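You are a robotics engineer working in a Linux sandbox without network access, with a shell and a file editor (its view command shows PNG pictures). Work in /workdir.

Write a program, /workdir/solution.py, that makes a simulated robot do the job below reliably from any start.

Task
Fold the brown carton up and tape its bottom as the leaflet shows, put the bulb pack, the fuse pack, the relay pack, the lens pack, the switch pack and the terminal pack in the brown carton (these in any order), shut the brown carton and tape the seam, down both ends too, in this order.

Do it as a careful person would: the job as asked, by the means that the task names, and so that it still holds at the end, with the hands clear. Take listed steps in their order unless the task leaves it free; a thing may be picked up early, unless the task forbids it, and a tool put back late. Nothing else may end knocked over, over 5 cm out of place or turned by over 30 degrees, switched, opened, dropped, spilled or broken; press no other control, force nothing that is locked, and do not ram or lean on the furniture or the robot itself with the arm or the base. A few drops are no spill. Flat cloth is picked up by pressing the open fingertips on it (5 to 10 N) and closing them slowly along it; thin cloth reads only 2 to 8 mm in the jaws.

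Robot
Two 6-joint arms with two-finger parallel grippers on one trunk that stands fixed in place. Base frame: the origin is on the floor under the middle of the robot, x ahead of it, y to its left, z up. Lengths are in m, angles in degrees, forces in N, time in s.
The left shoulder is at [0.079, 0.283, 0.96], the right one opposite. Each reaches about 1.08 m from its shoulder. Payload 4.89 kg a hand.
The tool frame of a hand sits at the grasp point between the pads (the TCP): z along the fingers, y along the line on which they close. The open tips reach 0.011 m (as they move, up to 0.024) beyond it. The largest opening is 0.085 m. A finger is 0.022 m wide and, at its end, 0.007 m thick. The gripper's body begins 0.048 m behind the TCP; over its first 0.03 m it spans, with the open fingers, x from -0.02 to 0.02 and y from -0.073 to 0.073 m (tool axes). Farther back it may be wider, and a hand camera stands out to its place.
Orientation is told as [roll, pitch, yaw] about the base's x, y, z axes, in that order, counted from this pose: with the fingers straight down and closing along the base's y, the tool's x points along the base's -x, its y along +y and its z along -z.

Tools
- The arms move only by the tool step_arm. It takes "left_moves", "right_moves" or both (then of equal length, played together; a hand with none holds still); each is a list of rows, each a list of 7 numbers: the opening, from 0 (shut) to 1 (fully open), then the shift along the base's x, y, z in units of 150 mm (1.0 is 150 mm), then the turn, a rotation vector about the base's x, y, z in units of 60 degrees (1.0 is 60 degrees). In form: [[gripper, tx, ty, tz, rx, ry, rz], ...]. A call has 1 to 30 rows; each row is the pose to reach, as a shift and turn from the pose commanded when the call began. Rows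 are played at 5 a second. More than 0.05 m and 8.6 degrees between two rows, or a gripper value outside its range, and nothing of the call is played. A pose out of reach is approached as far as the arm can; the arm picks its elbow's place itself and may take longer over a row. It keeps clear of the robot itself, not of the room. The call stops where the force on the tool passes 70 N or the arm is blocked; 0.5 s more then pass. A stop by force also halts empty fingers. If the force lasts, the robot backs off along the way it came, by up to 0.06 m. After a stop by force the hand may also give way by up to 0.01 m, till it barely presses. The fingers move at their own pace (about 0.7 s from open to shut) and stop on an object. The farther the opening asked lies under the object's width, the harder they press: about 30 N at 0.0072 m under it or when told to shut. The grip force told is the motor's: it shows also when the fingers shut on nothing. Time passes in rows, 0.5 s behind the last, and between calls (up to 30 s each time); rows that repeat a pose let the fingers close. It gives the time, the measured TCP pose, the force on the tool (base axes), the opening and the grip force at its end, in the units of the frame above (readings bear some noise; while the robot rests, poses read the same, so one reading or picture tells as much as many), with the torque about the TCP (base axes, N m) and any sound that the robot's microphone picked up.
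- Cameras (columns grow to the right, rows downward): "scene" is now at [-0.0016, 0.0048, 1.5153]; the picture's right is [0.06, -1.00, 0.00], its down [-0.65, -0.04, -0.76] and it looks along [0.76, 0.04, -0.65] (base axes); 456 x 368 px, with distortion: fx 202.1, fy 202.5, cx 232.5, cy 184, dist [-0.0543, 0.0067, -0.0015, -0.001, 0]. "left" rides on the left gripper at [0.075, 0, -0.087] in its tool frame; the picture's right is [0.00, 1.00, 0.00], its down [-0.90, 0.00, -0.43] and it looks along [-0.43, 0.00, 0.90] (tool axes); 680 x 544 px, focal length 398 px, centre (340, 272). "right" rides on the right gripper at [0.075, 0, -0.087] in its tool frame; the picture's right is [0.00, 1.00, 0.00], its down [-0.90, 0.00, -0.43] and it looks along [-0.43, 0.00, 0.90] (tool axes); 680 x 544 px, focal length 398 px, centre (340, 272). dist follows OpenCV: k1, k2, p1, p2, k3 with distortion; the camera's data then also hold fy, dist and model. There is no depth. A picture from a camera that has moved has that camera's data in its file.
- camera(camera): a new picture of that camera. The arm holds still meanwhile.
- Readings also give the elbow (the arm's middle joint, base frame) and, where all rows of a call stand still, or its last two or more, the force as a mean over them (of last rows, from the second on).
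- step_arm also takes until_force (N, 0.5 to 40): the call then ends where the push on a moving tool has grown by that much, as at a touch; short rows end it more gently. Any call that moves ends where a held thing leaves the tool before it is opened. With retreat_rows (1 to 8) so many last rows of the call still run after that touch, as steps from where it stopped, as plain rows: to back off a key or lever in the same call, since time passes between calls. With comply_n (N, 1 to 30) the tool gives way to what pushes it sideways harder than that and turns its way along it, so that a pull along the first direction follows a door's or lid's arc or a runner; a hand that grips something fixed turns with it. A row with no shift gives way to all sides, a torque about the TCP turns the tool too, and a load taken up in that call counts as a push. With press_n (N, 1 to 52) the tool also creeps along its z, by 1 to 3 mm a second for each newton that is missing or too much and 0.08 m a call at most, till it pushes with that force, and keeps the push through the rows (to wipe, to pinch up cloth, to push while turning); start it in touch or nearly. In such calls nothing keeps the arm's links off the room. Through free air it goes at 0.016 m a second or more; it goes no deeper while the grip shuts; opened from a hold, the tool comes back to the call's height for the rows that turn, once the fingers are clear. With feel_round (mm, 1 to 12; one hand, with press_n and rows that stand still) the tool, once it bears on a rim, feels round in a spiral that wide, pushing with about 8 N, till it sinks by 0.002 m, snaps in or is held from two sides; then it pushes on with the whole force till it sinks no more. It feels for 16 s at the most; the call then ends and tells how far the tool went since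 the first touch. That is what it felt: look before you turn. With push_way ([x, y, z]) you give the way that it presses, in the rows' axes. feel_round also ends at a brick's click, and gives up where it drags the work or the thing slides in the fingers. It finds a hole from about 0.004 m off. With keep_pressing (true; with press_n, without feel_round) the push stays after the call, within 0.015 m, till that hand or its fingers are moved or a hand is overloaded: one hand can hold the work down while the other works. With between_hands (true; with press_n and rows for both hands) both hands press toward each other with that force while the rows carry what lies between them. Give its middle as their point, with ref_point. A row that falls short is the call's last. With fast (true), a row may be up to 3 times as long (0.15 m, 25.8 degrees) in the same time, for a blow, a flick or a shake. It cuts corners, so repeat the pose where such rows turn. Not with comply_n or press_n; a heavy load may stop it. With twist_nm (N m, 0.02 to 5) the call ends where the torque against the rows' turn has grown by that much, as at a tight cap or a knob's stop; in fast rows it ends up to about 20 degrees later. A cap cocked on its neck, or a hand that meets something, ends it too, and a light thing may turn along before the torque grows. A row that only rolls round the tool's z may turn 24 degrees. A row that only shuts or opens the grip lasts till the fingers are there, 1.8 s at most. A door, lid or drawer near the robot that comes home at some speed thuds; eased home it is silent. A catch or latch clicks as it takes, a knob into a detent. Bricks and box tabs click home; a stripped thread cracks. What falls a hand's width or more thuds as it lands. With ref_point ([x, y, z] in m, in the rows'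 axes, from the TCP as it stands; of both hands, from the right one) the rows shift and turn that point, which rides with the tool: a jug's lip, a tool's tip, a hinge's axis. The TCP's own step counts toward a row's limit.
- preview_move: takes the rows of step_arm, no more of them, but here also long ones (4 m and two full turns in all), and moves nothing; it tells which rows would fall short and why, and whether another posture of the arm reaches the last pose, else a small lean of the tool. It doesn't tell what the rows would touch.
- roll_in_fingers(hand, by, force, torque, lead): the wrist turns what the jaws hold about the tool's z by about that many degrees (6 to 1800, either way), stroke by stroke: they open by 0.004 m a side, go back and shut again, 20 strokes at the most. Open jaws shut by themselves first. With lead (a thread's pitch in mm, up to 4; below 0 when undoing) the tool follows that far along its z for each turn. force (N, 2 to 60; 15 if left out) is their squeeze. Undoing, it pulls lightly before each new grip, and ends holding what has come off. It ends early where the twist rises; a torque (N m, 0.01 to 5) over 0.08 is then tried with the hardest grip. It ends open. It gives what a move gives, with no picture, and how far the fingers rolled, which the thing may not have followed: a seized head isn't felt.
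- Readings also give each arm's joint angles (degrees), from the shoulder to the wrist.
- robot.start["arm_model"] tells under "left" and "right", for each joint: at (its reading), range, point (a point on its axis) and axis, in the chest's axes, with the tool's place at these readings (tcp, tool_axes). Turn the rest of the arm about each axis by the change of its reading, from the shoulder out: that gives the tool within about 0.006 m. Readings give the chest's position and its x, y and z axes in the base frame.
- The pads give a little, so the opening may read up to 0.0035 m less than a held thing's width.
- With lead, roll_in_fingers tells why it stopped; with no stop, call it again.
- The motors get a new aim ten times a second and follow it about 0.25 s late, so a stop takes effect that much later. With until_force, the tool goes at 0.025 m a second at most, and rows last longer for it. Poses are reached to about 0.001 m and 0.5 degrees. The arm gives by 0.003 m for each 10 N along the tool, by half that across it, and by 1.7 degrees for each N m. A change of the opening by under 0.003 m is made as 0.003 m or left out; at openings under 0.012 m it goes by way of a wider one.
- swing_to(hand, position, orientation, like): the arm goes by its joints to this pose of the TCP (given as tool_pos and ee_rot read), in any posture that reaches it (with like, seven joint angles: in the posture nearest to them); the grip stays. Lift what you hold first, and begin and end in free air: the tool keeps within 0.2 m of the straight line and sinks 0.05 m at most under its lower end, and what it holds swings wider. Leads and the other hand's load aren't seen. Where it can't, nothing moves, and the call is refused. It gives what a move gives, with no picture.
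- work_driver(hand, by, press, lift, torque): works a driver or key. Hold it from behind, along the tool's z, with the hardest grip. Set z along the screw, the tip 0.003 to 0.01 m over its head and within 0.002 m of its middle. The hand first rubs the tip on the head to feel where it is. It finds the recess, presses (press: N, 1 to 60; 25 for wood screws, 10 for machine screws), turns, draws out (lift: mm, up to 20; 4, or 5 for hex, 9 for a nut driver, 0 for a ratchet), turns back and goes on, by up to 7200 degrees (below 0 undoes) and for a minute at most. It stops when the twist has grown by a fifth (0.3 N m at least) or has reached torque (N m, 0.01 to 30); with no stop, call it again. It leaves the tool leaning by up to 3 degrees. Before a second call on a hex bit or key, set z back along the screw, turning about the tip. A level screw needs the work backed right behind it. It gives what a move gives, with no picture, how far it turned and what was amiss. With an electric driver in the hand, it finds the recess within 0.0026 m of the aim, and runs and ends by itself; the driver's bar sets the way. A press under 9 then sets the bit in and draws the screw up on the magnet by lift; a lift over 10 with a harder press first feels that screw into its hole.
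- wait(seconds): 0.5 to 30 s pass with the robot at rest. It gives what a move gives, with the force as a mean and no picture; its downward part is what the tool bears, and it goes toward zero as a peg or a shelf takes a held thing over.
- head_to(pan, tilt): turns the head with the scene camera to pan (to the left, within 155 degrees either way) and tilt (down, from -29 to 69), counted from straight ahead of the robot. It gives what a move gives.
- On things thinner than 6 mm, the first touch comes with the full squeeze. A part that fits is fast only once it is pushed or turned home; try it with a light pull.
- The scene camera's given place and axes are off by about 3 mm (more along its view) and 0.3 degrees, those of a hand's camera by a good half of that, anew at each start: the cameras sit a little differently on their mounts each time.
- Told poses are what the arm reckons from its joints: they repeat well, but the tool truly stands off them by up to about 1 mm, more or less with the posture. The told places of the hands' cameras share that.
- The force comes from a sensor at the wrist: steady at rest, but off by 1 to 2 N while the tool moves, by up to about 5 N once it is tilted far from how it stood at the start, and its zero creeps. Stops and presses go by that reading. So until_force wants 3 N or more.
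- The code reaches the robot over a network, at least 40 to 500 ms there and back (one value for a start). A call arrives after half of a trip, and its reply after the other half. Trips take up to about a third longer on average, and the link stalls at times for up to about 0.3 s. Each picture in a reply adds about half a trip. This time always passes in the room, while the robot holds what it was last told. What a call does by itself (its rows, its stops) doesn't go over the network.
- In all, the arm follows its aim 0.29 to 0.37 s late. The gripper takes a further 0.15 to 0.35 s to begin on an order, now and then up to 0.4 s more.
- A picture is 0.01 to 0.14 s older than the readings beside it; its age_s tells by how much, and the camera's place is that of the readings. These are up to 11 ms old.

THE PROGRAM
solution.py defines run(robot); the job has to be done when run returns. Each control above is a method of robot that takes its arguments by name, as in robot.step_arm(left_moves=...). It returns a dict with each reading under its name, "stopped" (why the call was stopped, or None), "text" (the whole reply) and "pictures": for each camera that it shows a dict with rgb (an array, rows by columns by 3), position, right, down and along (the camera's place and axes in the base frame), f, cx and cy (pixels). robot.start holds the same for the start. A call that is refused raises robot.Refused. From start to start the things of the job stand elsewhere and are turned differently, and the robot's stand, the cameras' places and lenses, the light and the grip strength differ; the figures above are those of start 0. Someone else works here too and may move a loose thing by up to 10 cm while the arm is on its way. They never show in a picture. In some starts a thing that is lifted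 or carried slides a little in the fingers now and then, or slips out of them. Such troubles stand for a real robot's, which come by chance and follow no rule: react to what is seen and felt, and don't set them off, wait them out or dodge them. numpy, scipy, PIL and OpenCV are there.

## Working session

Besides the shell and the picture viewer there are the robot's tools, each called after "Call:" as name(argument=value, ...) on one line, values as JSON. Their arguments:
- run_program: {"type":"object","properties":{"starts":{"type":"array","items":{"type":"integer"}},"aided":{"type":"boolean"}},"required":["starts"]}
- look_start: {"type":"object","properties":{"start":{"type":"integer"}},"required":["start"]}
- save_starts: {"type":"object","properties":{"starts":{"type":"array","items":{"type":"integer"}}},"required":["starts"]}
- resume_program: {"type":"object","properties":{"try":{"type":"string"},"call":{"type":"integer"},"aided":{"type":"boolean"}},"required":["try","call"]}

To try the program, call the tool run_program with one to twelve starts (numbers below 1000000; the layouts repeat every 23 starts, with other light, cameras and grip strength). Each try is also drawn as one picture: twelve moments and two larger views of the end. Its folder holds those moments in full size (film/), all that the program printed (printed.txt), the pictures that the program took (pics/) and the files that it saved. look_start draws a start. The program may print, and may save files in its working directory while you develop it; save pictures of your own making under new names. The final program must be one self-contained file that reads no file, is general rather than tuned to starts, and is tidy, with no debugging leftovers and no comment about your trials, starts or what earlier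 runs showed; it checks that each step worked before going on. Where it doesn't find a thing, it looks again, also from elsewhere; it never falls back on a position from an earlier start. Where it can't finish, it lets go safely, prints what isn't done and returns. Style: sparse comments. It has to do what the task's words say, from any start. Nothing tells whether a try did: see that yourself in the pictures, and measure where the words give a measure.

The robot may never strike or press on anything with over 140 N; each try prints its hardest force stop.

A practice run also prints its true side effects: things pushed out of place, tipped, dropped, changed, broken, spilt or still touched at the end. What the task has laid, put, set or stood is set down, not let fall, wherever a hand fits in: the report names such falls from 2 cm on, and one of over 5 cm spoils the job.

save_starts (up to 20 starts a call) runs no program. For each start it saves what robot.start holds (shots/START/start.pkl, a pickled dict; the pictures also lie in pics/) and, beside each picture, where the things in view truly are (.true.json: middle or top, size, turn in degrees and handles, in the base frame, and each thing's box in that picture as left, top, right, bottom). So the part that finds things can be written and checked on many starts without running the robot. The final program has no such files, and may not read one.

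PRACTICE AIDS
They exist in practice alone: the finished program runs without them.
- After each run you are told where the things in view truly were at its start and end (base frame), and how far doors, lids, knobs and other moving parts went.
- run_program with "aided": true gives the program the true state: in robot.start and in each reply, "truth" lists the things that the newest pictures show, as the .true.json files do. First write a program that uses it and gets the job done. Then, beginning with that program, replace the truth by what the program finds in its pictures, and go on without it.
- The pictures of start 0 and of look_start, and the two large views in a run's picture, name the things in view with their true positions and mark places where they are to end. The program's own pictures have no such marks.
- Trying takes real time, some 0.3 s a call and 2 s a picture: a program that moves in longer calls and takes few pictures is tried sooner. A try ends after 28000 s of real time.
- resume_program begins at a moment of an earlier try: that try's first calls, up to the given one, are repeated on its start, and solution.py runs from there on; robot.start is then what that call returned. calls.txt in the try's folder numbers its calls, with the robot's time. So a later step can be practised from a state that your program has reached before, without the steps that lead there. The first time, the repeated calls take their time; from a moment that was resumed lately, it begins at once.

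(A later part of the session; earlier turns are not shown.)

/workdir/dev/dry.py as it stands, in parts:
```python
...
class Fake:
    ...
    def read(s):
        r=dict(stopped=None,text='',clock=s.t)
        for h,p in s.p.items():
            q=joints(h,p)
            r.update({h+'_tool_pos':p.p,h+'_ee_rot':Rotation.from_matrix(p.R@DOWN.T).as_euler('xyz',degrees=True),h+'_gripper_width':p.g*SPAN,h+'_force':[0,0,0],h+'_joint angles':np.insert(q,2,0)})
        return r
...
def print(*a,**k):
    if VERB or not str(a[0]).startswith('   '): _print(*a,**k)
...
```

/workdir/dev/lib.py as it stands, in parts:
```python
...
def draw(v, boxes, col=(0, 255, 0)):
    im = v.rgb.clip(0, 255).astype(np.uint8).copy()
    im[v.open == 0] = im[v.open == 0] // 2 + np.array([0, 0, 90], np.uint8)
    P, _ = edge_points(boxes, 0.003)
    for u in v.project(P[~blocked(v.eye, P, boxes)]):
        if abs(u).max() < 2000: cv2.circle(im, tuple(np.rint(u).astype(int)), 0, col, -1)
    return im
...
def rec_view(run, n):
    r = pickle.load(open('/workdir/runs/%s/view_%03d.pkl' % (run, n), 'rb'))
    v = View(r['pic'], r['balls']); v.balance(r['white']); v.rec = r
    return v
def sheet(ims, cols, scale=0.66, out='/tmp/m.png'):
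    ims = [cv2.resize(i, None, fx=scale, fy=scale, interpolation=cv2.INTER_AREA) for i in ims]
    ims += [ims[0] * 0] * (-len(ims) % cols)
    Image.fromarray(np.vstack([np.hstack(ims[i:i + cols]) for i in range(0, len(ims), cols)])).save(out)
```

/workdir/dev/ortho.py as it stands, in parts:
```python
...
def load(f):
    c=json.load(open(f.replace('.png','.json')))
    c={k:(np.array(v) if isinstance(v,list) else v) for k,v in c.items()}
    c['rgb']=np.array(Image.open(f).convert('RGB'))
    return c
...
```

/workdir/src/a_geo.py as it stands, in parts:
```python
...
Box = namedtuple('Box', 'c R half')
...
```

```bash
cd /workdir && cat src/d_ways.py
```

```text
# ---------------------------------------------------------------- the hands' ways
# Each plan is a dict of stages, and each stage gives the poses for one hand or for both.

def up(pose, by, g=None):
    return shifted(pose, EZ * by, g)


def viewing(h, target, swing, slant, distance):
    """The open hand with target in the free part of its picture, seen from about the hand's shoulder."""
    yaw = bearing(target - shoulder(h)) + swing * -SIDE[h]
    R = leaning(yaw, slant - 14)
    return Pose(target - distance * (heading(yaw) * sin(slant) - EZ * cos(slant)) - R @ CAMERA, R, 1)


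def pinching(carton, name, angle, along, reach, lean, flip, g=0.0):
    """Fingers on both faces of a flap, reach from its crease, swung by lean along it."""
    crease, way, rise, normal = carton.flap(name, angle)
    R = frame(way * sin(lean) - rise * cos(lean), normal * flip)
    return tips_at(crease + way * along + rise * reach + normal * CARD / 2, R, 0)._replace(g=g)


def pushing(carton, name, angle, along, reach, R, g, off=0.0, face=1):
    """Fingertips on the outer (or inner) face of a flap."""
    crease, way, rise, normal = carton.flap(name, angle)
    return touching(crease + way * along + rise * reach + normal * (CARD * (face > 0) + off * face), normal * face, R, g)


def pitched(yaw, pitch):
    """Tool axes for a flap that points at the robot: one finger under it, the camera to the right."""
    f = heading(yaw + 90)
    return frame(f * cos(pitch) - EZ * sin(pitch), -EZ * cos(pitch) - f * sin(pitch))


def blended(carton, goal, t):
    return replace(carton, x=carton.x + (goal.x - carton.x) * t, y=carton.y + (goal.y - carton.y) * t,
                   yaw=carton.yaw + (goal.yaw - carton.yaw) * t)


def dragging_plan(flat, goal):
    """The open right hand presses on the flat carton and slides it to goal."""
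    way = [tips_at(blended(flat, goal, t).at(0, 0, 2 * CARD - 0.002), leaning(blended(flat, goal, t).yaw + 90, 0), 1) for t in np.linspace(0, 1, 6)]
    return {'hover': {RIGHT: [up(way[0], 0.12)]}, 'near': {RIGHT: [up(way[0], 0.015)]}, 'drag': {RIGHT: way},
            'leave': {RIGHT: [up(way[-1], 0.12)]}}


def opening_plan(flat, lean, pitch):
    """The left hand pins the lower wall at its end crease; the right lifts the upper wall by its flap."""
    e, homeward = flat.e, heading(bearing(shoulder(LEFT) - flat.middle))

    def pin(corner, press):
        normal = EZ * cos(corner) - e * sin(corner)
        edge = flat.at(-0.18, 0, CARD) + 0.009 * (e * cos(corner) + EZ * sin(corner))
        edge += normal * (CARD + max(0.0, 0.022 * sin(corner - lean)) - press)
        return tips_at(edge + 0.011 * (e * cos(lean) + EZ * sin(lean)), leaning(flat.yaw, lean), 0.85)

    def scoop(out, z):
        R = pitched(flat.yaw, 35)
        return tips_at(flat.at(0.005, -out, z) - R[:, 1] * 0.3 * SPAN / 2, R, 0.3)

    def hold(corner, slope, g=0.0):
        R = pitched(flat.yaw, max(pitch, slope))
        crease = flat.at(0.005 - SHORT * (1 - cos(corner)), -WALL / 2, 1.5 * CARD + SHORT * sin(corner))
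        return tips_at(crease - R[:, 2] * (FLAP - 0.028), R, 0)._replace(g=g)

    rising, falling = [12, 16, *range(20, 91, 5)], (80, 70, 60, 50, 40, 35)
    return {
        'hover': {LEFT: [shifted(pin(2, -0.06), homeward * 0.04)], RIGHT: [scoop(0.16, 0.09)]},
        'near': {LEFT: [pin(2, -0.01)], RIGHT: [scoop(0.135, 0.0065)]},
        'pin': {LEFT: [pin(2, 0.008)]},
        'scoop': {RIGHT: [scoop(*at) for at in ((0.12, 0.0065), (0.116, 0.011), (0.105, 0.012), (0.098, 0.016), (0.098, 0.026))]},
        'reach': {RIGHT: [hold(9, 22, 0.15)]},
        'open': {LEFT: [pin(c, max(0.001, 0.008 - c * 0.00015)) for c in rising] + [pin(c, 0) for c in falling],
                 RIGHT: [hold(c + 1, 25 - c * 0.4) for c in rising] + [hold(c, 0) for c in falling]},
        'leave': {LEFT: [shifted(pin(35, 0), EZ * 0.03 - e * 0.01 + homeward * 0.015), shifted(pin(35, 0), EZ * 0.1 + homeward * 0.08)]},
    }


def standing_plan(start, carton):
    """Swings the carton that the right hand holds level by a flap till it hangs, and stands it on its other flaps."""
    goal = pinching(carton, 'left', 0, -0.07, FLAP - 0.028, 0, -1)
    yaw, f = bearing(start.R[:, 0]), carton.f
    # hanging by its flap, the carton has its foot swung out to the left
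    return {
        'swing': {RIGHT: [Pose(start.p + EZ * 0.085, pitched(yaw, 20), 0),
                          Pose(goal.p + EZ * 0.035 - f * 0.08, pitched((yaw + 2 * carton.yaw) / 3, 60), 0), shifted(goal, EZ * 0.02 - f * 0.02)]},
        'stand': {RIGHT: [shifted(goal, EZ * 0.002 - f * 0.02), goal]},
        'leave': {RIGHT: [up(goal, 0.07, 0.3)]},
    }


def squaring_plan(carton, goal, beyond, lean, bend, left, right):
    """Both hands take the short flaps, shear the tube beyond square and set it down square at goal."""
    def hands(state, lift, g=0.0, out=0.0):
        return [up(pinching(state, name, -out, k * 0.012, FLAP - 0.034, -k * lean, flip, g), lift)
                for name, k, flip in (('near', -1, left), ('far', 1, right))]

    def stage(*pairs):
        return dict(zip(SIDE, map(list, zip(*pairs))))

    def mixed(t):
        return replace(blended(carton, goal, t), corner=carton.corner + (beyond - carton.corner) * t)

    return {
        'hover': stage(hands(carton, 0.06, 0.3)),
        'reach': stage(hands(carton, 0, 0.3)),
        'shear': stage(hands(carton, 0.008), *(hands(mixed(t), 0.008, out=bend * min(1.0, 2 * t)) for t in steps(0, 1, 0.06))),
        'square': stage(*(hands(replace(goal, corner=c), 0.008, out=bend) for c in steps(beyond, 90, 6)), hands(goal, 0, out=bend)),
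        'leave': stage([backed(pose, 0.05) for pose in hands(goal, 0, 0.6, bend)]),
    }


def short_flaps_plan(carton, beyond, leans, left, right):
    """Both short flaps are pushed in together, far enough to stay low."""
    plan = {'hover': {}, 'fold': {}, 'leave': {}}
    for h, name, flip, slant in ((LEFT, 'near', left, leans[0]), (RIGHT, 'far', right, leans[1])):
        out, angle = carton.crease(name)[2], getattr(carton, name)
        R = frame(-EZ * cos(slant) - out * sin(slant), cross(out, EZ) * flip)
        first = pushing(carton, name, angle, 0, 0.05, R, 0.3, 0.018)
        fold = [pushing(carton, name, a, 0, 0.05, R, 0.3) for a in (*np.linspace(angle, beyond, 17), *np.linspace(beyond, 55, 9))]
        plan['hover'][h], plan['fold'][h], plan['leave'][h] = [backed(first, 0.06)], [first] + fold, [backed(fold[-1], 0.08)]
    return plan


def tip_reach_on_flap(angle):
    return 0.055 - 0.015 * max(0.0, angle - 45) / 45


def straddling(carton, angle, off=0.0):
    """The open left hand with one finger on the left flap; at 90 degrees it stands across the seam."""
    crease, way, rise, normal = carton.flap('left', angle)
    tip = crease - way * 0.04 + rise * tip_reach_on_flap(angle) + normal * (CARD + off)
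    return tips_at(tip - carton.f * 0.4 * SPAN + EZ * 0.011 * sin(35), leaning(carton.yaw, 35), 0.8)


def closing(carton, angle, off=0.0):
    """The shut right hand on the outside of the right flap."""
    return pushing(carton, 'right', angle, 0.05, tip_reach_on_flap(angle), leaning(carton.yaw + 90, 25), 0, off)


def long_flaps_plan(carton):
    """The left flap is laid over the short ones while these are held down; then both long ones are shut and held."""
    def pinch(angle, g=0.0):
        return pinching(carton, 'left', angle, -0.078, 0.046, 60, 1, g)

    press = touching(carton.on_lid(0, -0.022, -0.0096), EZ, leaning(carton.yaw + 90, 10), 1)
    return {
        'hover': {LEFT: [backed(pinch(carton.left, 0.4), 0.06)], RIGHT: [up(press, 0.11)]},
        'reach': {LEFT: [pinch(carton.left, 0.4)]},
        'press': {RIGHT: [up(press, 0.045), press]},
        'lay': {LEFT: [pinch(a) for a in steps(carton.left, 60, 8)]},
        'cross': {RIGHT: [up(press, 0.11), up(closing(carton, carton.right, 0.018), 0.06), closing(carton, carton.right, 0.018)]},
        'shut right': {RIGHT: [closing(carton, a) for a in (carton.right, *steps(carton.right, 96, 8))]},
        'ease': {LEFT: [pinch(a) for a in (50, 42, 35)]},
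        'change': {LEFT: [backed(pinch(35, 0.25), 0.07), up(backed(pinch(35, 0.25), 0.06), 0.05),
                          up(straddling(carton, 28, 0.015), 0.05), straddling(carton, 28, 0.015)]},
        'shut left': {LEFT: [straddling(carton, a) for a in steps(20, 90, 8)] + [up(straddling(carton, 90), -0.009)]},
        'leave': {RIGHT: [up(closing(carton, 96), 0.08)]},
    }


def shutting_plan(carton):
    """For long flaps that already lie over the short ones."""
    plan = long_flaps_plan(replace(carton, right=25))
    return {'hover': {LEFT: plan['change'][LEFT][-2:-1], RIGHT: plan['cross'][RIGHT][-2:-1]},
            'reach': {LEFT: plan['change'][LEFT][-1:], RIGHT: plan['cross'][RIGHT][-1:]},
            **{stage: plan[stage] for stage in ('shut right', 'shut left', 'leave')}}


Hold = namedtuple('Hold', 'roller R')


def on_handle(gun, lean, half_turns):
    """The fingers on the front of the gun's handle, swung by lean toward its head."""
    return Pose(gun.middle + turn(EZ, gun.yaw) @ HANDLE, leaning(gun.yaw, lean) @ turn(EZ, 180 * half_turns), 0.6)


def gun_hold(lean, half_turns=0):
    """The roller and the gun's axes in the tool frame."""
    R = on_handle(Gun(0, 0, 0), lean, half_turns).R.T
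    return Hold(R @ (ROLLER - HANDLE), R)


def rolling(carton, hold, along, high, tilt):
    """The right hand with the roller's middle at a place over the seam and the gun swung by tilt from hanging."""
    ahead = carton.e * sin(tilt) - EZ * cos(tilt)
    R = axes(ahead, cross(ahead, carton.f)) @ hold.R.T
    return Pose(carton.on_lid(along, 0, high) - R @ hold.roller, R, 0)


def roll_at(hand, hold):
    return hand.p + hand.R @ (hold.roller + hold.R @ (ROLL - ROLLER))


def swinging(hold, x, y, yaw, dip):
    """The right hand with the gun's roll over a place, and its head dipped and just clear of the table."""
    hand = Pose(np.zeros(3), turn(EZ, yaw) @ turn(EY, dip) @ hold.R.T, 0)
    return shifted(hand, vec(x, y, TABLE + 0.065) - (*roll_at(hand, hold)[:2], (hand.R @ hold.roller)[2]))


def bringing_way(carton, hold, start, place, yaw):
    """Carries the gun low and level to place, turning it to yaw, and then tips it up behind the carton."""
    first = vec(*roll_at(start, hold)[:2], bearing(start.R @ hold.R[:, 0]), 0)
    level = vec(*place, yaw, 0)
    hanging = vec(*roll_at(rolling(carton, hold, 0.17, 0, 0), hold)[:2], carton.yaw - 90, 90)
    stations = [first, level, level + (hanging - level) * (0.35, 0.35, 0.7, 0.5), hanging]
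    way = [first] + [at for a, b in zip(stations, stations[1:]) for at in np.linspace(a, b, 7)[1:]]
    return [swinging(hold, *at) for at in way] + [rolling(carton, hold, 0.15, 0.02, 0)]


def taping_plan(carton, hold, lean, far=0.0, lid=0.0, beside=0.0, near=0.0):
    """Up the far wall, along the seam and down the near wall; the last four add to the press at these places."""
    def gun(*places):
        return {RIGHT: [rolling(carton, hold, *place) for place in places]}

    z = unit(carton.e - carton.f) * sin(lean) - EZ * cos(lean)
    side = touching(carton.on_lid(0, 0.06, -0.008), EZ, frame(z, cross(z, carton.f)), 0)
    a, b, top, low, lower = 0.114 - far, -0.112 + near, 0.0075 - lid, -0.055, -0.074
    return {
        'ready': {**gun((0.15, 0.02, 0)), LEFT: [up(straddling(carton, 90), -0.009)]},
        'behind': gun((0.145, -0.02, -15), (0.135, low, -15)),
        'far wall': gun((a, low, -15)),
        'rise': gun((a, -0.002, -15), *((a - 0.009 * (1 - cos(t)), top - 0.0095 * (1 - sin(t)), t / 6 - 15) for t in (20, 45, 70, 90))),
        'lid': gun((0.095, top, 0)),
        'first third': gun((0.04, top, 0)),
        'change': {LEFT: [up(straddling(carton, 90), 0.025), Pose(carton.on_lid(-0.07, 0.06, 0.06), side.R, 0), up(side, 0.035), up(side, 0.01)]},
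        'beside': {LEFT: [up(side, -beside)]},
        'seam': gun((-0.03, top, 15), (-0.1, top, 35)),
        'corner': gun((-0.112, top, 40), (-0.124, top - 0.0055, 45), (-0.126, top - 0.0155, 50), (-0.124, top - 0.0195, 55)),
        'near wall': gun((b, top - 0.0195, 55)),
        'sink': gun((b, lower, 55)),
        'part': gun((-0.17, lower, 55), (-0.17, 0.09, 45)),
        'back': {**gun((-0.1, 0.07, 35), (0.03, 0.05, 10), (0.15, 0.05, 0)), LEFT: [backed(side, 0.06)]},
    }


def tipped(carton):
    """The carton after a quarter turn about its seam that brings its top to the left."""
    return replace(carton, stance='side' if carton.stance == 'inverted' else 'upright', near=0, far=0, left=0, right=0)


def tipping_way(carton, goal, h, slant, swing, flip, press):
    """One hand's share in squeezing the end walls and giving the carton a quarter turn."""
    out = -SIDE[h] * carton.e
    away = EZ * cos(swing) - carton.f * sin(swing)
    R = frame(-out * cos(slant) - away * sin(slant), cross(away, out) * flip)
    wall = touching(carton.middle + out * (LONG / 2 + CARD) - away * 0.004, out, R, 0.6)
    held = shifted(wall, -out * press)

    def at(t, lift):
        angle = 90 * t
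        R = turn(EZ, (goal.yaw - carton.yaw) * t) @ turn(carton.e, -angle)
        below = WALL / 2 + FLAP if carton.stance == 'inverted' else SHORT / 2 + CARD
        beside = SHORT / 2 + CARD if carton.stance == 'inverted' else WALL / 2 + CARD
        middle = carton.middle + (goal.middle - carton.middle) * t
        middle[2] = TABLE + below * cos(angle) + beside * sin(angle) + lift
        return carried(held, R, carton.middle, middle)

    carry = [at(0, 0.012)] + [at(t, 0.022) for t in steps(0, 0.93, 0.06)] + [at(1, 0.012)]
    out_then = -SIDE[h] * goal.e
    return {'hover': [shifted(wall, out * 0.03 + EZ * 0.03)], 'near': [shifted(wall, out * 0.008)], 'squeeze': [held],
            'carry': carry, 'set': [at(1, 0)], 'leave': [shifted(at(1, 0), out_then * 0.025), shifted(at(1, 0.05), out_then * 0.035)]}


def joined(left, right):
    return {stage: {LEFT: left[stage], RIGHT: right[stage]} for stage in left}


def holding(pack, across, lean, half_turns, slack):
    """Fingers on the upper half of the two sides that lie across one of the pack's level axes."""
    R = leaning(pack.yaw + 90 * (1 - across) + 180 * half_turns, lean)
    return Pose(pack.middle + EZ * (pack.size[2] / 2 - 0.012) - R[:, 2] * 0.013, R, (pack.size[across] + slack) / SPAN)


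def fetching_plan(h, pack, *grip):
    grasp = holding(pack, *grip, 0.022)
    return {'hover': {h: [backed(grasp, 0.08)]}, 'reach': {h: [grasp]}, 'lift': {h: [up(holding(pack, *grip, 0), 0.05)]}}


def setting_plan(h, berth, *grip):
    """Sets the held pack down, rolled onto the lower edge that faces the berth's open side."""
    pack, toward, roll, high = berth
    edge = pack.middle + toward * pack.size[1] / 2 - EZ * pack.size[2] / 2
    held, free = (carried(holding(pack, *grip, slack), turn(cross(EZ, toward), roll), edge, edge) for slack in (0, 0.01))
    return {'hover': {h: [up(held, high)]}, 'sink': {h: [up(held, z) for z in steps(high, 0, 0.04)]},
            'release': {h: [free] * 3}, 'leave': {h: [backed(free, 0.025), up(backed(free, 0.025), high - 0.025)]}}


Berth = namedtuple('Berth', 'pack toward roll high')


def berth_in(carton, size, column, row, base=None):
    """A place for a pack in the carton; the outer columns lie on the short flaps and need the hand leant inward."""
    floor = base or TABLE + CARD * (1 + abs(column))
    pack = Pack(*carton.at(0.062 * column, 0.033 * row, 0)[:2], carton.yaw + 90, floor, size)
    return Berth(pack, -carton.e * (column or 1), 20 * abs(column), TABLE + 0.2 - floor)


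def spreading_plan(carton, beyond, lean, flip):
    """The long flaps are pushed outward together from inside, so that a hand fits between them."""
    ways = []
    for name, R in (('left', leaning(carton.yaw, lean)), ('right', leaning(carton.yaw + 90 * (1 - flip), 0))):
        angle, along = getattr(carton, name), -0.03 * FLAPS[name][1]
        first = pushing(carton, name, angle, along, 0.05, R, 0, 0.012, -1)
        spread = [pushing(carton, name, a, along, 0.05, R, 0, 0, -1) for a in (*np.linspace(angle, -beyond, 10), -55, -40)]
        ways.append({'hover': [backed(first, 0.06)], 'spread': [first] + spread, 'leave': [backed(spread[-1], 0.07)]})
    return joined(*ways)


def shifting_plan(carton, goal, name, lean, flip):
    """The right hand takes an upper flap and slides the carton to goal."""
    def hand(t, lift=0.0, g=0.0):
        return up(pinching(blended(carton, goal, t), name, None, 0, FLAP - 0.03, lean, flip, g), lift)

    return {'hover': {RIGHT: [backed(hand(0, g=0.4), 0.06)]}, 'reach': {RIGHT: [hand(0, g=0.4)]},
            'slide': {RIGHT: [hand(t, 0.001) for t in np.linspace(0, 1, 12)] + [hand(1)]},
            'leave': {RIGHT: [backed(hand(1, g=0.4), 0.06)]}}


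def flattened(plan):
    """The poses of all stages in turn, with a resting hand's pose repeated."""
    ways = {h: [] for stage in plan.values() for h in stage}
    for stage in plan.values():
        count = max(map(len, stage.values()))
        for h, way in ways.items():
            part = stage.get(h) or way[-1:]
            way += part + part[-1:] * (count - len(part))
    return ways
```

```bash
cd /workdir && cat dev/odd.py dev/sv.py dev/wrap.py dev/build; ls runs/048_start17 | head -30; ls runs/048_start17 | wc -l
```

```text
import sys,glob,re
# odd.py run : the remarkable lines of each start's log
for d in sorted(glob.glob('/workdir/runs/%s*'%sys.argv[1])):
    L=open(d+'/log.txt').read().split('\n'); print('--',d.split('/')[-1],L[-2][:22]); step=''
    for i,l in enumerate(L):
        if l.startswith('=='): step=l.split()[3][:9]
        q=re.search(r' q(\d\.\d+)',l); e=re.search(r'err e(\S+) f(\S+)',l); pe=re.search(r'err (-?[\d.]+) (\S+) z',l)
        bad=l.startswith('!!') or 'None' in l and '==' not in l or ('stopped' in l and 'left the tool' not in l) or 'thud' in l or 'out of reach' in l or "missing ['" in l
        bad=bad or (q and float(q[1])<(0.33 if 'stays' in l else 0.62)) or (e and max(abs(float(e[1])),abs(float(e[2])))>6) or (pe and max(abs(float(pe[1])),abs(float(pe[2])))>6)
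        bad=bad or ('left the tool' in l and step not in ('stand_car','tape_seam')) or (l.startswith('   tape') and l.count('1.0')<3)
        if bad: print('  ',step,re.sub(r'; the commanded.*| [a-z]{2,3}=-?\d+','',l.strip())[:150])
# sv.py run n1 n2 ... : views (or fits, with overlay) on a sheet
exec(open('/workdir/dev/lib.py').read())
import os
run=glob.glob('/workdir/runs/%s*'%sys.argv[1])[0].split('/')[-1]; ims=[]
for n in map(int,sys.argv[2:]):
    for kind in ('fit','stay',None):
        f='/workdir/runs/%s/%s_%03d.pkl'%(run,kind,n)
        if os.path.exists(f):
            F=pickle.load(open(f,'rb')); c=Carton(**F.get('out',F['guess']))
            ims+=[draw(rec_view(run,k),c.boxes()) for k in F['views']]; break
    else: ims.append(rec_view(run,n).rgb.clip(0,255).astype(np.uint8))
cols=1 if len(ims)==1 else 2 if len(ims) in(2,4) else 3
sheet(ims,cols,{1:1,2:.8,3:.62}[cols])


# ======================================================= development harness
import pickle, os, time, traceback
np.set_printoptions(suppress=True, precision=4, linewidth=200)


_print = print


def print(*a):
    with open('log.txt', 'a') as f:
        _print(*a, file=f)


class Counter:
    pics = []
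    def __init__(self, robot, n):
        self.r, self.n, self.start, self.Refused, self.truth = robot, n, robot.start, robot.Refused, {}

    def __getattr__(self, name):
        def call(**kw):
            self.n += 1
            out = getattr(self.r, name)(**kw)
            if name == 'camera':
                self.pics = self.pics[-1:] + [dict(out['pictures'][kw['camera']])]
                self.truth.update({t['name']: t for t in out.get('truth') or []})
            elif name == 'step_arm':
                self.truth = {}
            odd = [l for l in out['text'].split('\n') if re.search('stopped|out of reach|leant|thud|touch', l)]
            if odd: print('   #%d' % self.n, ' | '.join(odd)[:260])
            return out
        return call


def fmt(c):
    if c is None: return 'None'
    if isinstance(c, Carton):
        return '%s(%.4f %.4f %.1f c%.0f n%.0f f%.0f r%.0f l%.0f)' % (c.stance[:3], c.x, c.y, c.yaw, c.corner, c.near, c.far, c.right, c.left)
    return '(%.4f %.4f %.1f)' % (c.x, c.y, c.yaw)


def truth_line(T, c):
    H = {''.join(w[0] for w in n.replace('brown carton ', '').split()): t for n, t in T.items() if 'now' in t and 'carton' in n}
    b, s = T.get('brown carton'), ''
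    if b:
        if c.stance == 'flat': m = vec(*b['centre']) + c.e * 0.075
        elif c.stance == 'side': m = vec(*b['centre'])
        else:
            k = 1 if (vec(*b['centre']) - c.middle) @ c.f < 0 else -1
            cor = H['lw']['now'] if 'lw' in H else 90
            yaw = c.yaw + wrap(b['yaw'] - c.yaw, 180)
            m = vec(*b['centre']) + k * (heading(yaw + cor) * 0.075 + heading(yaw + 90) * 0.0018)
        W = [T.get('brown carton %s wall' % k) for k in ('left', 'right')]
        if all(W) and c.stance != 'flat': m = (vec(*W[0]['centre']) + vec(*W[1]['centre'])) / 2
        s = 'err e%.1f f%.1f yaw%.1f' % ((c.middle - m) @ c.e * 1000, (c.middle - m) @ c.f * 1000, wrap(c.yaw - b['yaw'], 180))
    return s + ' ' + ' '.join('%s=%.0f' % (k, t['now']) for k, t in sorted(H.items()) if k[-1] == 'f' or k == 'lw')


def pack_error(T, name, p):
    t = T.get(name + ' pack')
    return 'err %.1f %.1f z%.1f yaw%.0f' % (*(p.middle - vec(*t['centre'])) * 1000, wrap(p.yaw - t['yaw'], 180)) if t else ''


_fit_carton = fit_carton
LAST = {}


def fit_carton(views, guess, edge, far, free=()):
    out = _fit_carton(views, guess, edge, far, free)
    job = LAST['job']
    print('   #%d see %s q%.2f %s' % (job.robot.n, fmt(out[0]), out[1], truth_line(job.robot.truth, out[0])))
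    dump('fit', dict(views=[v.rec for v in views], guess=vars(guess), edge=edge, far=far, free=free, out=vars(out[0]), truth=job.robot.truth))
    return out


_outline_fit = outline_fit


def outline_fit(views, carton, edge):
    q = _outline_fit(views, carton, edge)
    print('   #%d stays q%.2f' % (LAST['job'].robot.n, q))
    dump('stay', dict(views=[v.rec for v in views], guess=vars(carton), edge=edge, truth=LAST['job'].robot.truth))
    return q


def dump(kind, data):
    pickle.dump(data, open('%s_%03d.pkl' % (kind, LAST['job'].robot.n), 'wb'))


def freeze(v):
    if isinstance(v, (Carton, Pack, Gun)): return ('@', type(v).__name__, vars(v))
    if isinstance(v, (Pose, Box, Hold)): return ('@', type(v).__name__, v._asdict())
    if isinstance(v, dict): return {k: freeze(x) for k, x in v.items()}
    return v


def thaw(v):
    if isinstance(v, tuple) and len(v) == 3 and isinstance(v[0], str) and v[0] == '@': return globals()[v[1]](**v[2])
    if isinstance(v, dict): return {k: thaw(x) for k, x in v.items()}
    return v


class Dev(Job):
    def views(self, *hands):
        views = super().views(*hands)
        for i, (h, v) in enumerate(zip(hands, views)):
            v.rec = dict(pic=self.robot.pics[-len(hands) + i], n=self.robot.n - len(hands) + 1 + i, h=h, white=self.white[h], balls=np.vstack([self.balls(k, False) for k in SIDE]),
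                         pose={k: self.pose(k)._asdict() for k in SIDE}, truth=self.robot.truth)
            pickle.dump(v.rec, open('view_%03d.pkl' % v.rec['n'], 'wb')); v.rec = v.rec['n']
        return views

    def mark(self, name):
        print('== #%d t%.0f %s %s' % (self.robot.n, self.reading['clock'], name, fmt(self.carton)), time.strftime('%H:%M'))
        dump('state', {k: freeze(v) for k, v in vars(self).items() if k not in ('robot', 'reading')})

    def report(self, e):
        line = '!! #%d %s %s' % (self.robot.n, repr(e)[:110], [f.name + ':%d' % f.lineno for f in traceback.extract_tb(e.__traceback__) if f.name != 'method'][1:])
        print(line); _print(line)

    def work(self):
        undone, why = super().work()
        if undone: raise Failed(undone[0])

    def peek(self, h=RIGHT, tag=''):
        self.views(h)
        print('   #%d peek %s' % (self.robot.n, tag), truth_line(self.robot.truth, self.carton), ' '.join('%s F%s w%.4f' % (h[0], self.reading[h + '_force'], self.width(h)) for h in SIDE))

    def show(self, tag=''):
        print('   #%d %s' % (self.robot.n, tag), ' '.join('%s F%s w%.4f' % (h[0], self.reading[h + '_force'], self.width(h)) for h in SIDE))


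def traced(name):
    def method(self, *a, **k):
        self.mark(name)
        return getattr(Job, name)(self, *a, **k)
    setattr(Dev, name, method)


for _n in TRACE:
    traced(_n)


def run(robot):
    n = int(re.search(r'state_(\d+)', RESUME).group(1)) if RESUME else 0
    job = LAST['job'] = Dev(Counter(robot, n))
    if RESUME:
        vars(job).update(thaw(pickle.load(open(RESUME, 'rb'))))
    try:
        script(job)
        _print('OK')
    except Exception as e:
        job.show('failed')
        _print('FAILED #%d' % job.robot.n, repr(e)[:160], [f.name + ':%d' % f.lineno for f in traceback.extract_tb(e.__traceback__) if f.name != 'method'][2:])
    job.mark('end')
#!/usr/bin/env python3
# build [steps,comma,separated|all] [state file]
import sys,glob
src=''.join(open(f).read() for f in sorted(glob.glob('/workdir/src/[a-z]_*.py')))
if len(sys.argv)>1:
    steps=sys.argv[1]; res=sys.argv[2] if len(sys.argv)>2 else ''
    if res and not res.startswith('/'): res='/workdir/runs/'+res
    src+='\nRESUME=%r\nTRACE=%r\n'%(res,open('/workdir/dev/trace.txt').read().split())
    src+=open('/workdir/dev/wrap.py').read()
    if steps.endswith('.py'): src+='\n'+open(steps).read()
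    else: src+='\ndef script(job):\n'+''.join('    job.%s\n'%(s if '(' in s else s+'()') for s in steps.split(','))
open('/workdir/solution.py','w').write(src); compile(src,'solution.py','exec'); print(len(src.splitlines()),'lines')
calls.txt
film
film.png
fit_031.pkl
fit_048.pkl
fit_061.pkl
fit_075.pkl
fit_099.pkl
fit_167.pkl
fit_195.pkl
fit_224.pkl
fit_238.pkl
fit_250.pkl
fit_477.pkl
fit_516.pkl
fit_541.pkl
fit_615.pkl
log.txt
pics
printed.txt
solution.py
state_005.pkl
state_031.pkl
state_048.pkl
state_075.pkl
state_099.pkl
state_117.pkl
state_157.pkl
state_167.pkl
state_195.pkl
166
```

```bash
cd /workdir && awk '/open_wide/{p=1} /== .*seal/{if(p&&q)exit} /pack_up/{q=1} p' runs/048_start17/log.txt | grep -v 'clasp\|short 0' | cut -c1-130 | head -90
```

```text
== #224 t514 open_wide upr(0.7748 -0.2195 -88.7 c90 n0 f0 r0 l0) 00:32
   #228 stays q0.55
   #238 see upr(0.7774 -0.2103 -47.2 c90 n0 f0 r0 l0) q0.74 err e-1.6 f-2.1 yaw0.8 btf=0 ftf=1 lbf=90 ltf=-1 lw=88 rtf=-0
   #243 stays q0.56
   #250 see upr(0.7793 -0.2061 -50.0 c90 n0 f0 r-36 l-32) q0.70 err e-1.4 f-1.0 yaw1.0 btf=-36 ftf=-33 lbf=90 ltf=-1 lw=88 rtf=-0
== #250 t576 pack_up upr(0.7793 -0.2061 -50.0 c90 n0 f0 r-36 l-32) 00:33
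   #254 seek bulb err -0.7 -3.4 z-4.0 yaw-1
   #254 seek fuse err -1.0 -2.2 z0.0 yaw-1
   #254 seek relay err -1.6 -1.8 z0.0 yaw-3
   #254 seek lens err -1.3 -2.5 z0.0 yaw-0
   #254 seek switch err -2.1 -2.1 z0.0 yaw-1
   #254 seek terminal err -1.8 -2.4 z0.0 yaw-0
== #254 t588 move_pack upr(0.7793 -0.2061 -50.0 c90 n0 f0 r-36 l-32) 00:33
    bulb right (1, 6) 0 0 (0.7648 -0.1374 40.0) 20
   #260 bulb q0.89 err -3.1 1.5 z-4.0 yaw1
   #271 stays q0.32
== #276 t652 move_pack upr(0.7793 -0.2061 -50.0 c90 n0 f0 r-36 l-32) 00:34
    fuse right (1, 6) 0 1 (0.7142 -0.1798 40.0) 20
   #280 fuse q0.91 err -0.7 -0.9 z0.0 yaw0
   #292 stays q0.57
   short -0.0001 0.0416 8.5
== #297 t704 move_pack upr(0.7793 -0.2061 -50.0 c90 n0 f0 r-36 l-32) 00:35
    relay left (1, 15) 1 0 (0.7210 -0.0423 0.0) 0
   #301 relay q0.90 err -2.0 -1.9 z0.0 yaw-0
   #311 stays q0.60
   #316 relay q0.91 err 0.5 -2.1 z0.0 yaw0
== #316 t743 move_pack upr(0.7793 -0.2061 -50.0 c90 n0 f0 r-36 l-32) 00:36
    relay right (1, -14) 1 1 (0.8444 -0.2324 40.0) 20
   #322 relay q0.84 err -0.4 -1.7 z0.0 yaw0
   #332 stays q0.49
== #337 t806 move_pack upr(0.7793 -0.2061 -50.0 c90 n0 f0 r-36 l-32) 00:37
    lens left (1, 15) 1 0 (0.7210 -0.0423 0.0) 0
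   #342 lens q0.90 err -1.3 -2.5 z0.0 yaw-0
   #353 stays q0.57
   #358 lens q0.91 err 0.5 -2.8 z0.0 yaw0
== #358 t853 move_pack upr(0.7793 -0.2061 -50.0 c90 n0 f0 r-36 l-32) 00:38
    lens right (1, -20) 1 0 (0.7938 -0.2748 40.0) 20
   #364 lens q0.89 err -0.0 -2.0 z0.0 yaw0
   #373 stays q0.69
== #378 t905 move_pack upr(0.7793 -0.2061 -50.0 c90 n0 f0 r-36 l-32) 00:39
    switch left (1, 15) 1 0 (0.7210 -0.0423 0.0) 0
   #383 switch q0.87 err -2.3 -1.6 z0.0 yaw-0
   #391 stays q0.51
   short -0.0005 0.0419 2.3
   #396 switch q0.90 err 0.5 -2.5 z0.0 yaw0
== #396 t947 move_pack upr(0.7793 -0.2061 -50.0 c90 n0 f0 r-36 l-32) 00:39
    switch right (1, -14) 1 1 (0.8046 -0.1849 40.0) 0
   #402 switch q0.77 err -0.4 -2.1 z0.0 yaw0
   #412 stays q0.65
== #417 t1010 move_pack upr(0.7793 -0.2061 -50.0 c90 n0 f0 r-36 l-32) 00:41
    terminal left (1, 15) 1 0 (0.7210 -0.0423 0.0) 0
   #422 terminal q0.88 err -1.6 -2.2 z0.0 yaw0
   #431 stays q0.46
   short -0.0003 0.0416 2.7
   #436 terminal q0.86 err 0.7 -2.6 z0.0 yaw0
== #436 t1056 move_pack upr(0.7793 -0.2061 -50.0 c90 n0 f0 r-36 l-32) 00:41
    terminal right (1, -14) 1 0 (0.7540 -0.2273 40.0) 0
   #442 terminal q0.82 err -0.1 -1.9 z0.0 yaw-1
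   #451 stays q0.60
   short -0.0002 0.0419 3.7
   #456 terminal q0.00 None
   #460 seek terminal None
   #464 seek terminal None
   #468 seek terminal None
   #472 seek terminal err -1.0 0.9 z1.4 yaw0
   #477 see upr(0.7793 -0.2061 -50.0 c90 n0 f0 r-36 l-32) q0.75 err e-1.4 f-1.0 yaw1.0 btf=-36 ftf=-33 lbf=90 ltf=-1 lw=88 rtf=-0
   missing ['terminal']
   #488 seek terminal None
   #494 seek terminal None
   #499 seek terminal None
   #503 seek terminal err -0.8 0.7 z1.4 yaw-8
== #503 t1267 fold_short_flaps upr(0.7793 -0.2061 -50.0 c90 n0 f0 r-36 l-32) 00:45
   #508 stays q0.90
   #516 see upr(0.7781 -0.2057 -50.8 c90 n69 f57 r-36 l-32) q0.78 err e-2.1 f-1.4 yaw0.2 btf=-36 ftf=-33 lbf=90 ltf=57 lw=88 rtf=5
== #516 t1306 fold_long_flaps upr(0.7781 -0.2057 -50.8 c90 n69 f57 r-36 l-32) 00:46
   #521 stays q0.67
   #527 stopped in row 10 (right hand): the held thing left the tool; the commanded pose is now the measured one
   bear 0.0120 12.9
   bear 0.0160 18.8
   #541 see upr(0.7836 -0.2050 -47.4 c90 n90 f90 r90 l90) q0.91 err e2.3 f-0.8 yaw1.6 bbf=90 btf=90 ftf=88 lbf=90 ltf=90 lw=88 rtf
== #541 t1363 take_gun upr(0.7836 -0.2050 -47.4 c90 n90 f90 r90 l90) 00:47
   gun (0.7936 -0.6202 10.4) 0.9037529992027051
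   gun 0.8307407174820388 35 0
   hold 0.1933 37.5
== #559 t1407 tape_seam upr(0.7836 -0.2050 -47.4 c90 n90 f90 r90 l90) 00:49
   bear -0.0030 3.6
   bear 0.0002 4.9
   bear 0.0024 6.0
   bear 0.0036 6.3
   bear 0.0046 6.8
```

View /workdir/runs/048_start17/film.png

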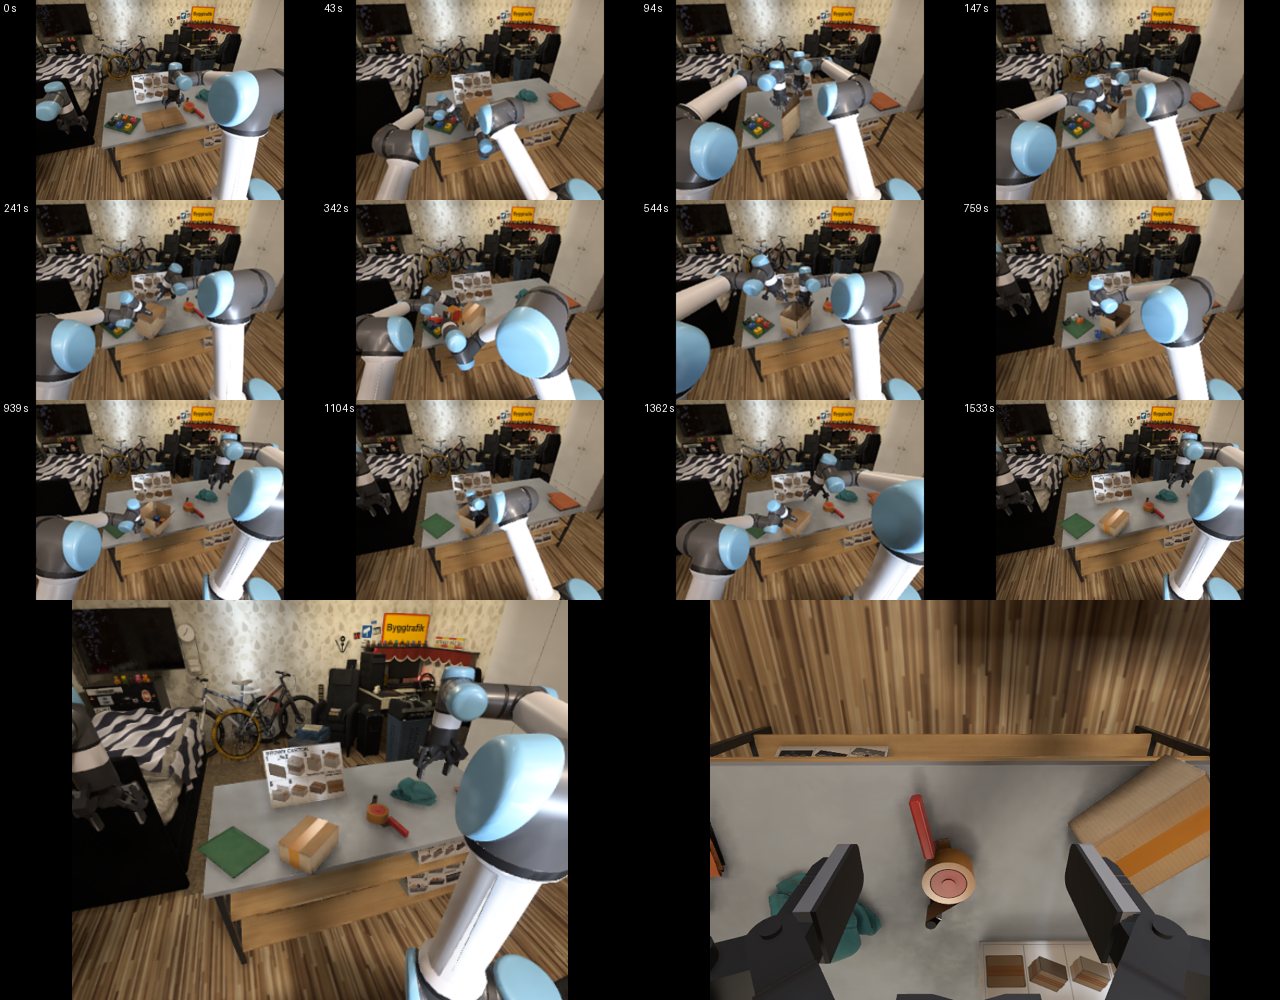

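```bash
cd /workdir && python3 - <<'E'
import pickle,glob
last=None
for f in sorted(glob.glob('runs/048_start17/view_*.pkl')):
    r=pickle.load(open(f,'rb')); t=r['truth'].get('tray')
    if t:
        s=(tuple(round(v,3) for v in t['centre']),round(t['yaw']))
        if s!=last: print(f[-7:-4],s,t.get('size')); last=s
E
head -40 runs/048_start17/log.txt | cut -c1-150; sed -n 1,32p runs/048_start17/calls.txt | cut -c1-60 | paste - - | head -20
```

```text
== #5 t11 stand_carton fla(0.8535 -0.2933 -89.6 c90 n0 f0 r0 l0) 00:20
   #11 stays q0.85
   #17 stopped in row 15 (left hand): the held thing left the tool; the commanded pose is now the measured one
   #31 see inv(0.7629 -0.1744 -47.0 c30 n0 f0 r0 l0) q0.85 err e-2.2 f-2.2 yaw1.0 bbf=-3 fbf=1 lbf=0 ltf=-1 lw=32 rbf=-0
== #31 t83 square_carton inv(0.7629 -0.1744 -47.0 c30 n0 f0 r0 l0) 00:21
   #36 stays q0.75
   #48 see inv(0.7838 -0.1776 -46.2 c88 n0 f0 r0 l0) q0.81 err e-0.4 f0.1 yaw1.8 bbf=-3 fbf=1 lbf=-0 ltf=-1 lw=90 rbf=0
== #48 t123 fold_short_flaps inv(0.7838 -0.1776 -46.2 c90 n0 f0 r0 l0) 00:22
   #54 stays q0.82
   #61 see inv(0.7723 -0.1645 -46.6 c90 n56 f64 r0 l0) q0.80 err e-1.3 f0.9 yaw0.4 bbf=-3 fbf=1 lbf=56 ltf=-1 lw=90 rbf=64
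   #67 stays q0.67
   #75 see inv(0.7723 -0.1645 -46.6 c90 n61 f65 r0 l0) q0.77 err e-1.6 f0.5 yaw0.4 bbf=-3 fbf=1 lbf=60 ltf=-1 lw=90 rbf=64
== #75 t195 fold_long_flaps inv(0.7723 -0.1645 -46.6 c90 n61 f65 r0 l0) 00:23
   #80 stays q0.69
   bear 0.0120 15.5
   bear 0.0149 18.8
   #99 see inv(0.7747 -0.1617 -46.5 c90 n90 f90 r90 l90) q0.90 err e-1.9 f2.8 yaw-0.5 bbf=89 fbf=90 lbf=90 ltf=-1 lw=89 rbf=90
== #99 t246 take_gun inv(0.7747 -0.1617 -46.5 c90 n90 f90 r90 l90) 00:24
   gun (0.7922 -0.6223 10.5) 0.9152060556486376
   gun 0.838638533630356 35 0
   hold 0.1923 38.1
== #117 t290 tape_seam inv(0.7747 -0.1617 -46.5 c90 n90 f90 r90 l90) 00:26
   bear -0.0030 4.4
   bear -0.0004 5.2
   bear 0.0015 6.2
   bear 0.0026 6.6
   bear 0.0000 6.7
   bear 0.0007 7.5
   #134 stopped in row 4 (left hand): the held thing left the tool; the commanded pose is now the measured one
   bear 0.0040 12.2
   bear 0.0080 17.7
   bear -0.0010 4.7
   bear 0.0013 5.9
   bear 0.0026 7.0
   sunk -6.086367978728378 [-0.9 -0.7 19.8]
== #157 t376 put_gun_down inv(0.7747 -0.1617 -46.5 c90 n90 f90 r90 l90) 00:29
   #167 see inv(0.7734 -0.1538 -43.2 c90 n90 f90 r90 l90) q0.88 err e-0.7 f-3.1 yaw0.8 bbf=90 fbf=90 lbf=90 ltf=-1 lw=88 rbf=90 rtf=-0
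   tape [1.0, 1.0, 1.0]
== #167 t396 tip_carton inv(0.7734 -0.1538 -43.2 c90 n90 f90 r90 l90) 00:29
   #173 stays q0.85
1 6.3 s step_arm	2 10.0 s step_arm
3 11.1 s wait	4 11.2 s camera
5 11.3 s camera	6 17.2 s step_arm
7 23.9 s step_arm	8 27.0 s step_arm
9 28.1 s wait	10 28.2 s camera
11 28.3 s camera	12 30.1 s step_arm
13 31.8 s step_arm	14 36.3 s step_arm
15 38.0 s step_arm	16 39.7 s step_arm
17 43.5 s step_arm	18 47.0 s step_arm
19 48.6 s step_arm	20 55.3 s step_arm
21 57.2 s step_arm	22 62.3 s step_arm
23 64.8 s step_arm	24 67.4 s step_arm
25 68.6 s step_arm	26 74.3 s step_arm
27 81.1 s step_arm	28 82.0 s step_arm
29 83.1 s wait	30 83.2 s camera
31 83.3 s camera	32 87.7 s step_arm
```

```bash
cd /workdir && cat dev/lib.py; python3 - <<'E'
import pickle,glob
r=pickle.load(open('runs/048_start17/view_005.pkl','rb')); print(list(r['truth']))
s=pickle.load(open('runs/048_start17/state_005.pkl','rb')); print(s['tray'],s['edge'],s['end'])
E
ls runs/048_start17/film runs/048_start17/view* | tr '\n' ' ' | sed 's#runs/048_start17/##g' | cut -c1-1500
```

```text
import glob, json, sys, time
import numpy as np
from PIL import Image
np.set_printoptions(linewidth=200, suppress=True, precision=4)
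for f in sorted(glob.glob('/workdir/src/[a-y]_*.py')):
    exec(compile(open(f).read(), f, 'exec'), globals())
def load(f):
    c = json.load(open(f.replace('.png', '.json')))
    c['rgb'] = np.array(Image.open(f).convert('RGB'))
    return c
def hand_of(c, g):
    R = np.column_stack([c['right'], c['down'], c['along']]) @ np.column_stack([(0, 1, 0), (-0.903, 0, -0.43), (-0.43, 0, 0.903)]).T
    return Pose(vec(*c['position']) - R @ vec(0.075, 0, -0.087), R, g)
def view(f, g=1, white=None):
    c = load(f); v = View(c, hand_balls(hand_of(c, g)))
    v.white = table_white(v) if white is None else white
    v.balance(v.white)
    return v
def draw(v, boxes, col=(0, 255, 0)):
    im = v.rgb.clip(0, 255).astype(np.uint8).copy()
    im[v.open == 0] = im[v.open == 0] // 2 + np.array([0, 0, 90], np.uint8)
    P, _ = edge_points(boxes, 0.003)
    for u in v.project(P[~blocked(v.eye, P, boxes)]):
        if abs(u).max() < 2000: cv2.circle(im, tuple(np.rint(u).astype(int)), 0, col, -1)
    return im
import pickle
def rec_view(run, n):
    r = pickle.load(open('/workdir/runs/%s/view_%03d.pkl' % (run, n), 'rb'))
    v = View(r['pic'], r['balls']); v.balance(r['white']); v.rec = r
    return v
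def sheet(ims, cols, scale=0.66, out='/tmp/m.png'):
    ims = [cv2.resize(i, None, fx=scale, fy=scale, interpolation=cv2.INTER_AREA) for i in ims]
    ims += [ims[0] * 0] * (-len(ims) % cols)
    Image.fromarray(np.vstack([np.hstack(ims[i:i + cols]) for i in range(0, len(ims), cols)])).save(out)
['brown carton', 'bulb pack', 'brown carton inside', 'fuse pack', 'relay pack', 'lens pack', 'switch pack', 'terminal pack']
('@', 'Box', {'c': array([0.8897261 , 0.06331909, 0.726     ]), 'R': array([[ 0.57801714, -0.81602462,  0.        ],
       [ 0.81602462,  0.57801714,  0.        ],
       [ 0.        ,  0.        ,  1.        ]]), 'half': array([0.13 , 0.095, 0.006])}) 0.6760000000000003 0.2260000000000011
view_004.pkl view_005.pkl view_010.pkl view_011.pkl view_030.pkl view_031.pkl view_035.pkl view_036.pkl view_047.pkl view_048.pkl view_053.pkl view_054.pkl view_060.pkl view_061.pkl view_066.pkl view_067.pkl view_074.pkl view_075.pkl view_079.pkl view_080.pkl view_099.pkl view_103.pkl view_107.pkl view_113.pkl view_117.pkl view_166.pkl view_167.pkl view_172.pkl view_173.pkl view_194.pkl view_195.pkl view_201.pkl view_202.pkl view_223.pkl view_224.pkl view_228.pkl view_237.pkl view_238.pkl view_242.pkl view_243.pkl view_249.pkl view_250.pkl view_254.pkl view_260.pkl view_271.pkl view_276.pkl view_280.pkl view_292.pkl view_297.pkl view_301.pkl view_311.pkl view_316.pkl view_322.pkl view_332.pkl view_337.pkl view_342.pkl view_353.pkl view_358.pkl view_364.pkl view_373.pkl view_378.pkl view_383.pkl view_391.pkl view_396.pkl view_402.pkl view_412.pkl view_417.pkl view_422.pkl view_431.pkl view_436.pkl view_442.pkl view_451.pkl view_456.pkl view_460.pkl view_464.pkl view_468.pkl view_472.pkl view_476.pkl view_477.pkl view_482.pkl view_488.pkl view_494.pkl view_499.pkl view_503.pkl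 view_507.pkl view_508.pkl view_515.pkl view_516.pkl view_520.pkl view_521.pkl view_541.pkl view_545.pkl view_549.pkl view_555.pkl view_559.pkl view_614.pkl view_615.pkl  film: 00_0s.png 01_43s.png 02_94s.png 03_147s.png 04_241s.png 05_342s.png 06_544s.png 07_759s.png 08_939s.png 09_1104s.png 10_1362s.png 11_1533s.png 
```

```bash
cd /workdir && python3 - <<'E'
exec(open('dev/lib.py').read())
run='048_start17'
s=pickle.load(open('runs/%s/state_005.pkl'%run,'rb')); tray=Box(**s['tray'][2])
ims=[]
for n in (4,30,98,166,237,254,301,476,614):
    try: v=rec_view(run,n)
    except Exception as e: v=rec_view(run,n+1)
    ims.append(draw(v,[tray],(255,0,255)))
sheet(ims,3,.62)
E
```

```text
(no output)
```

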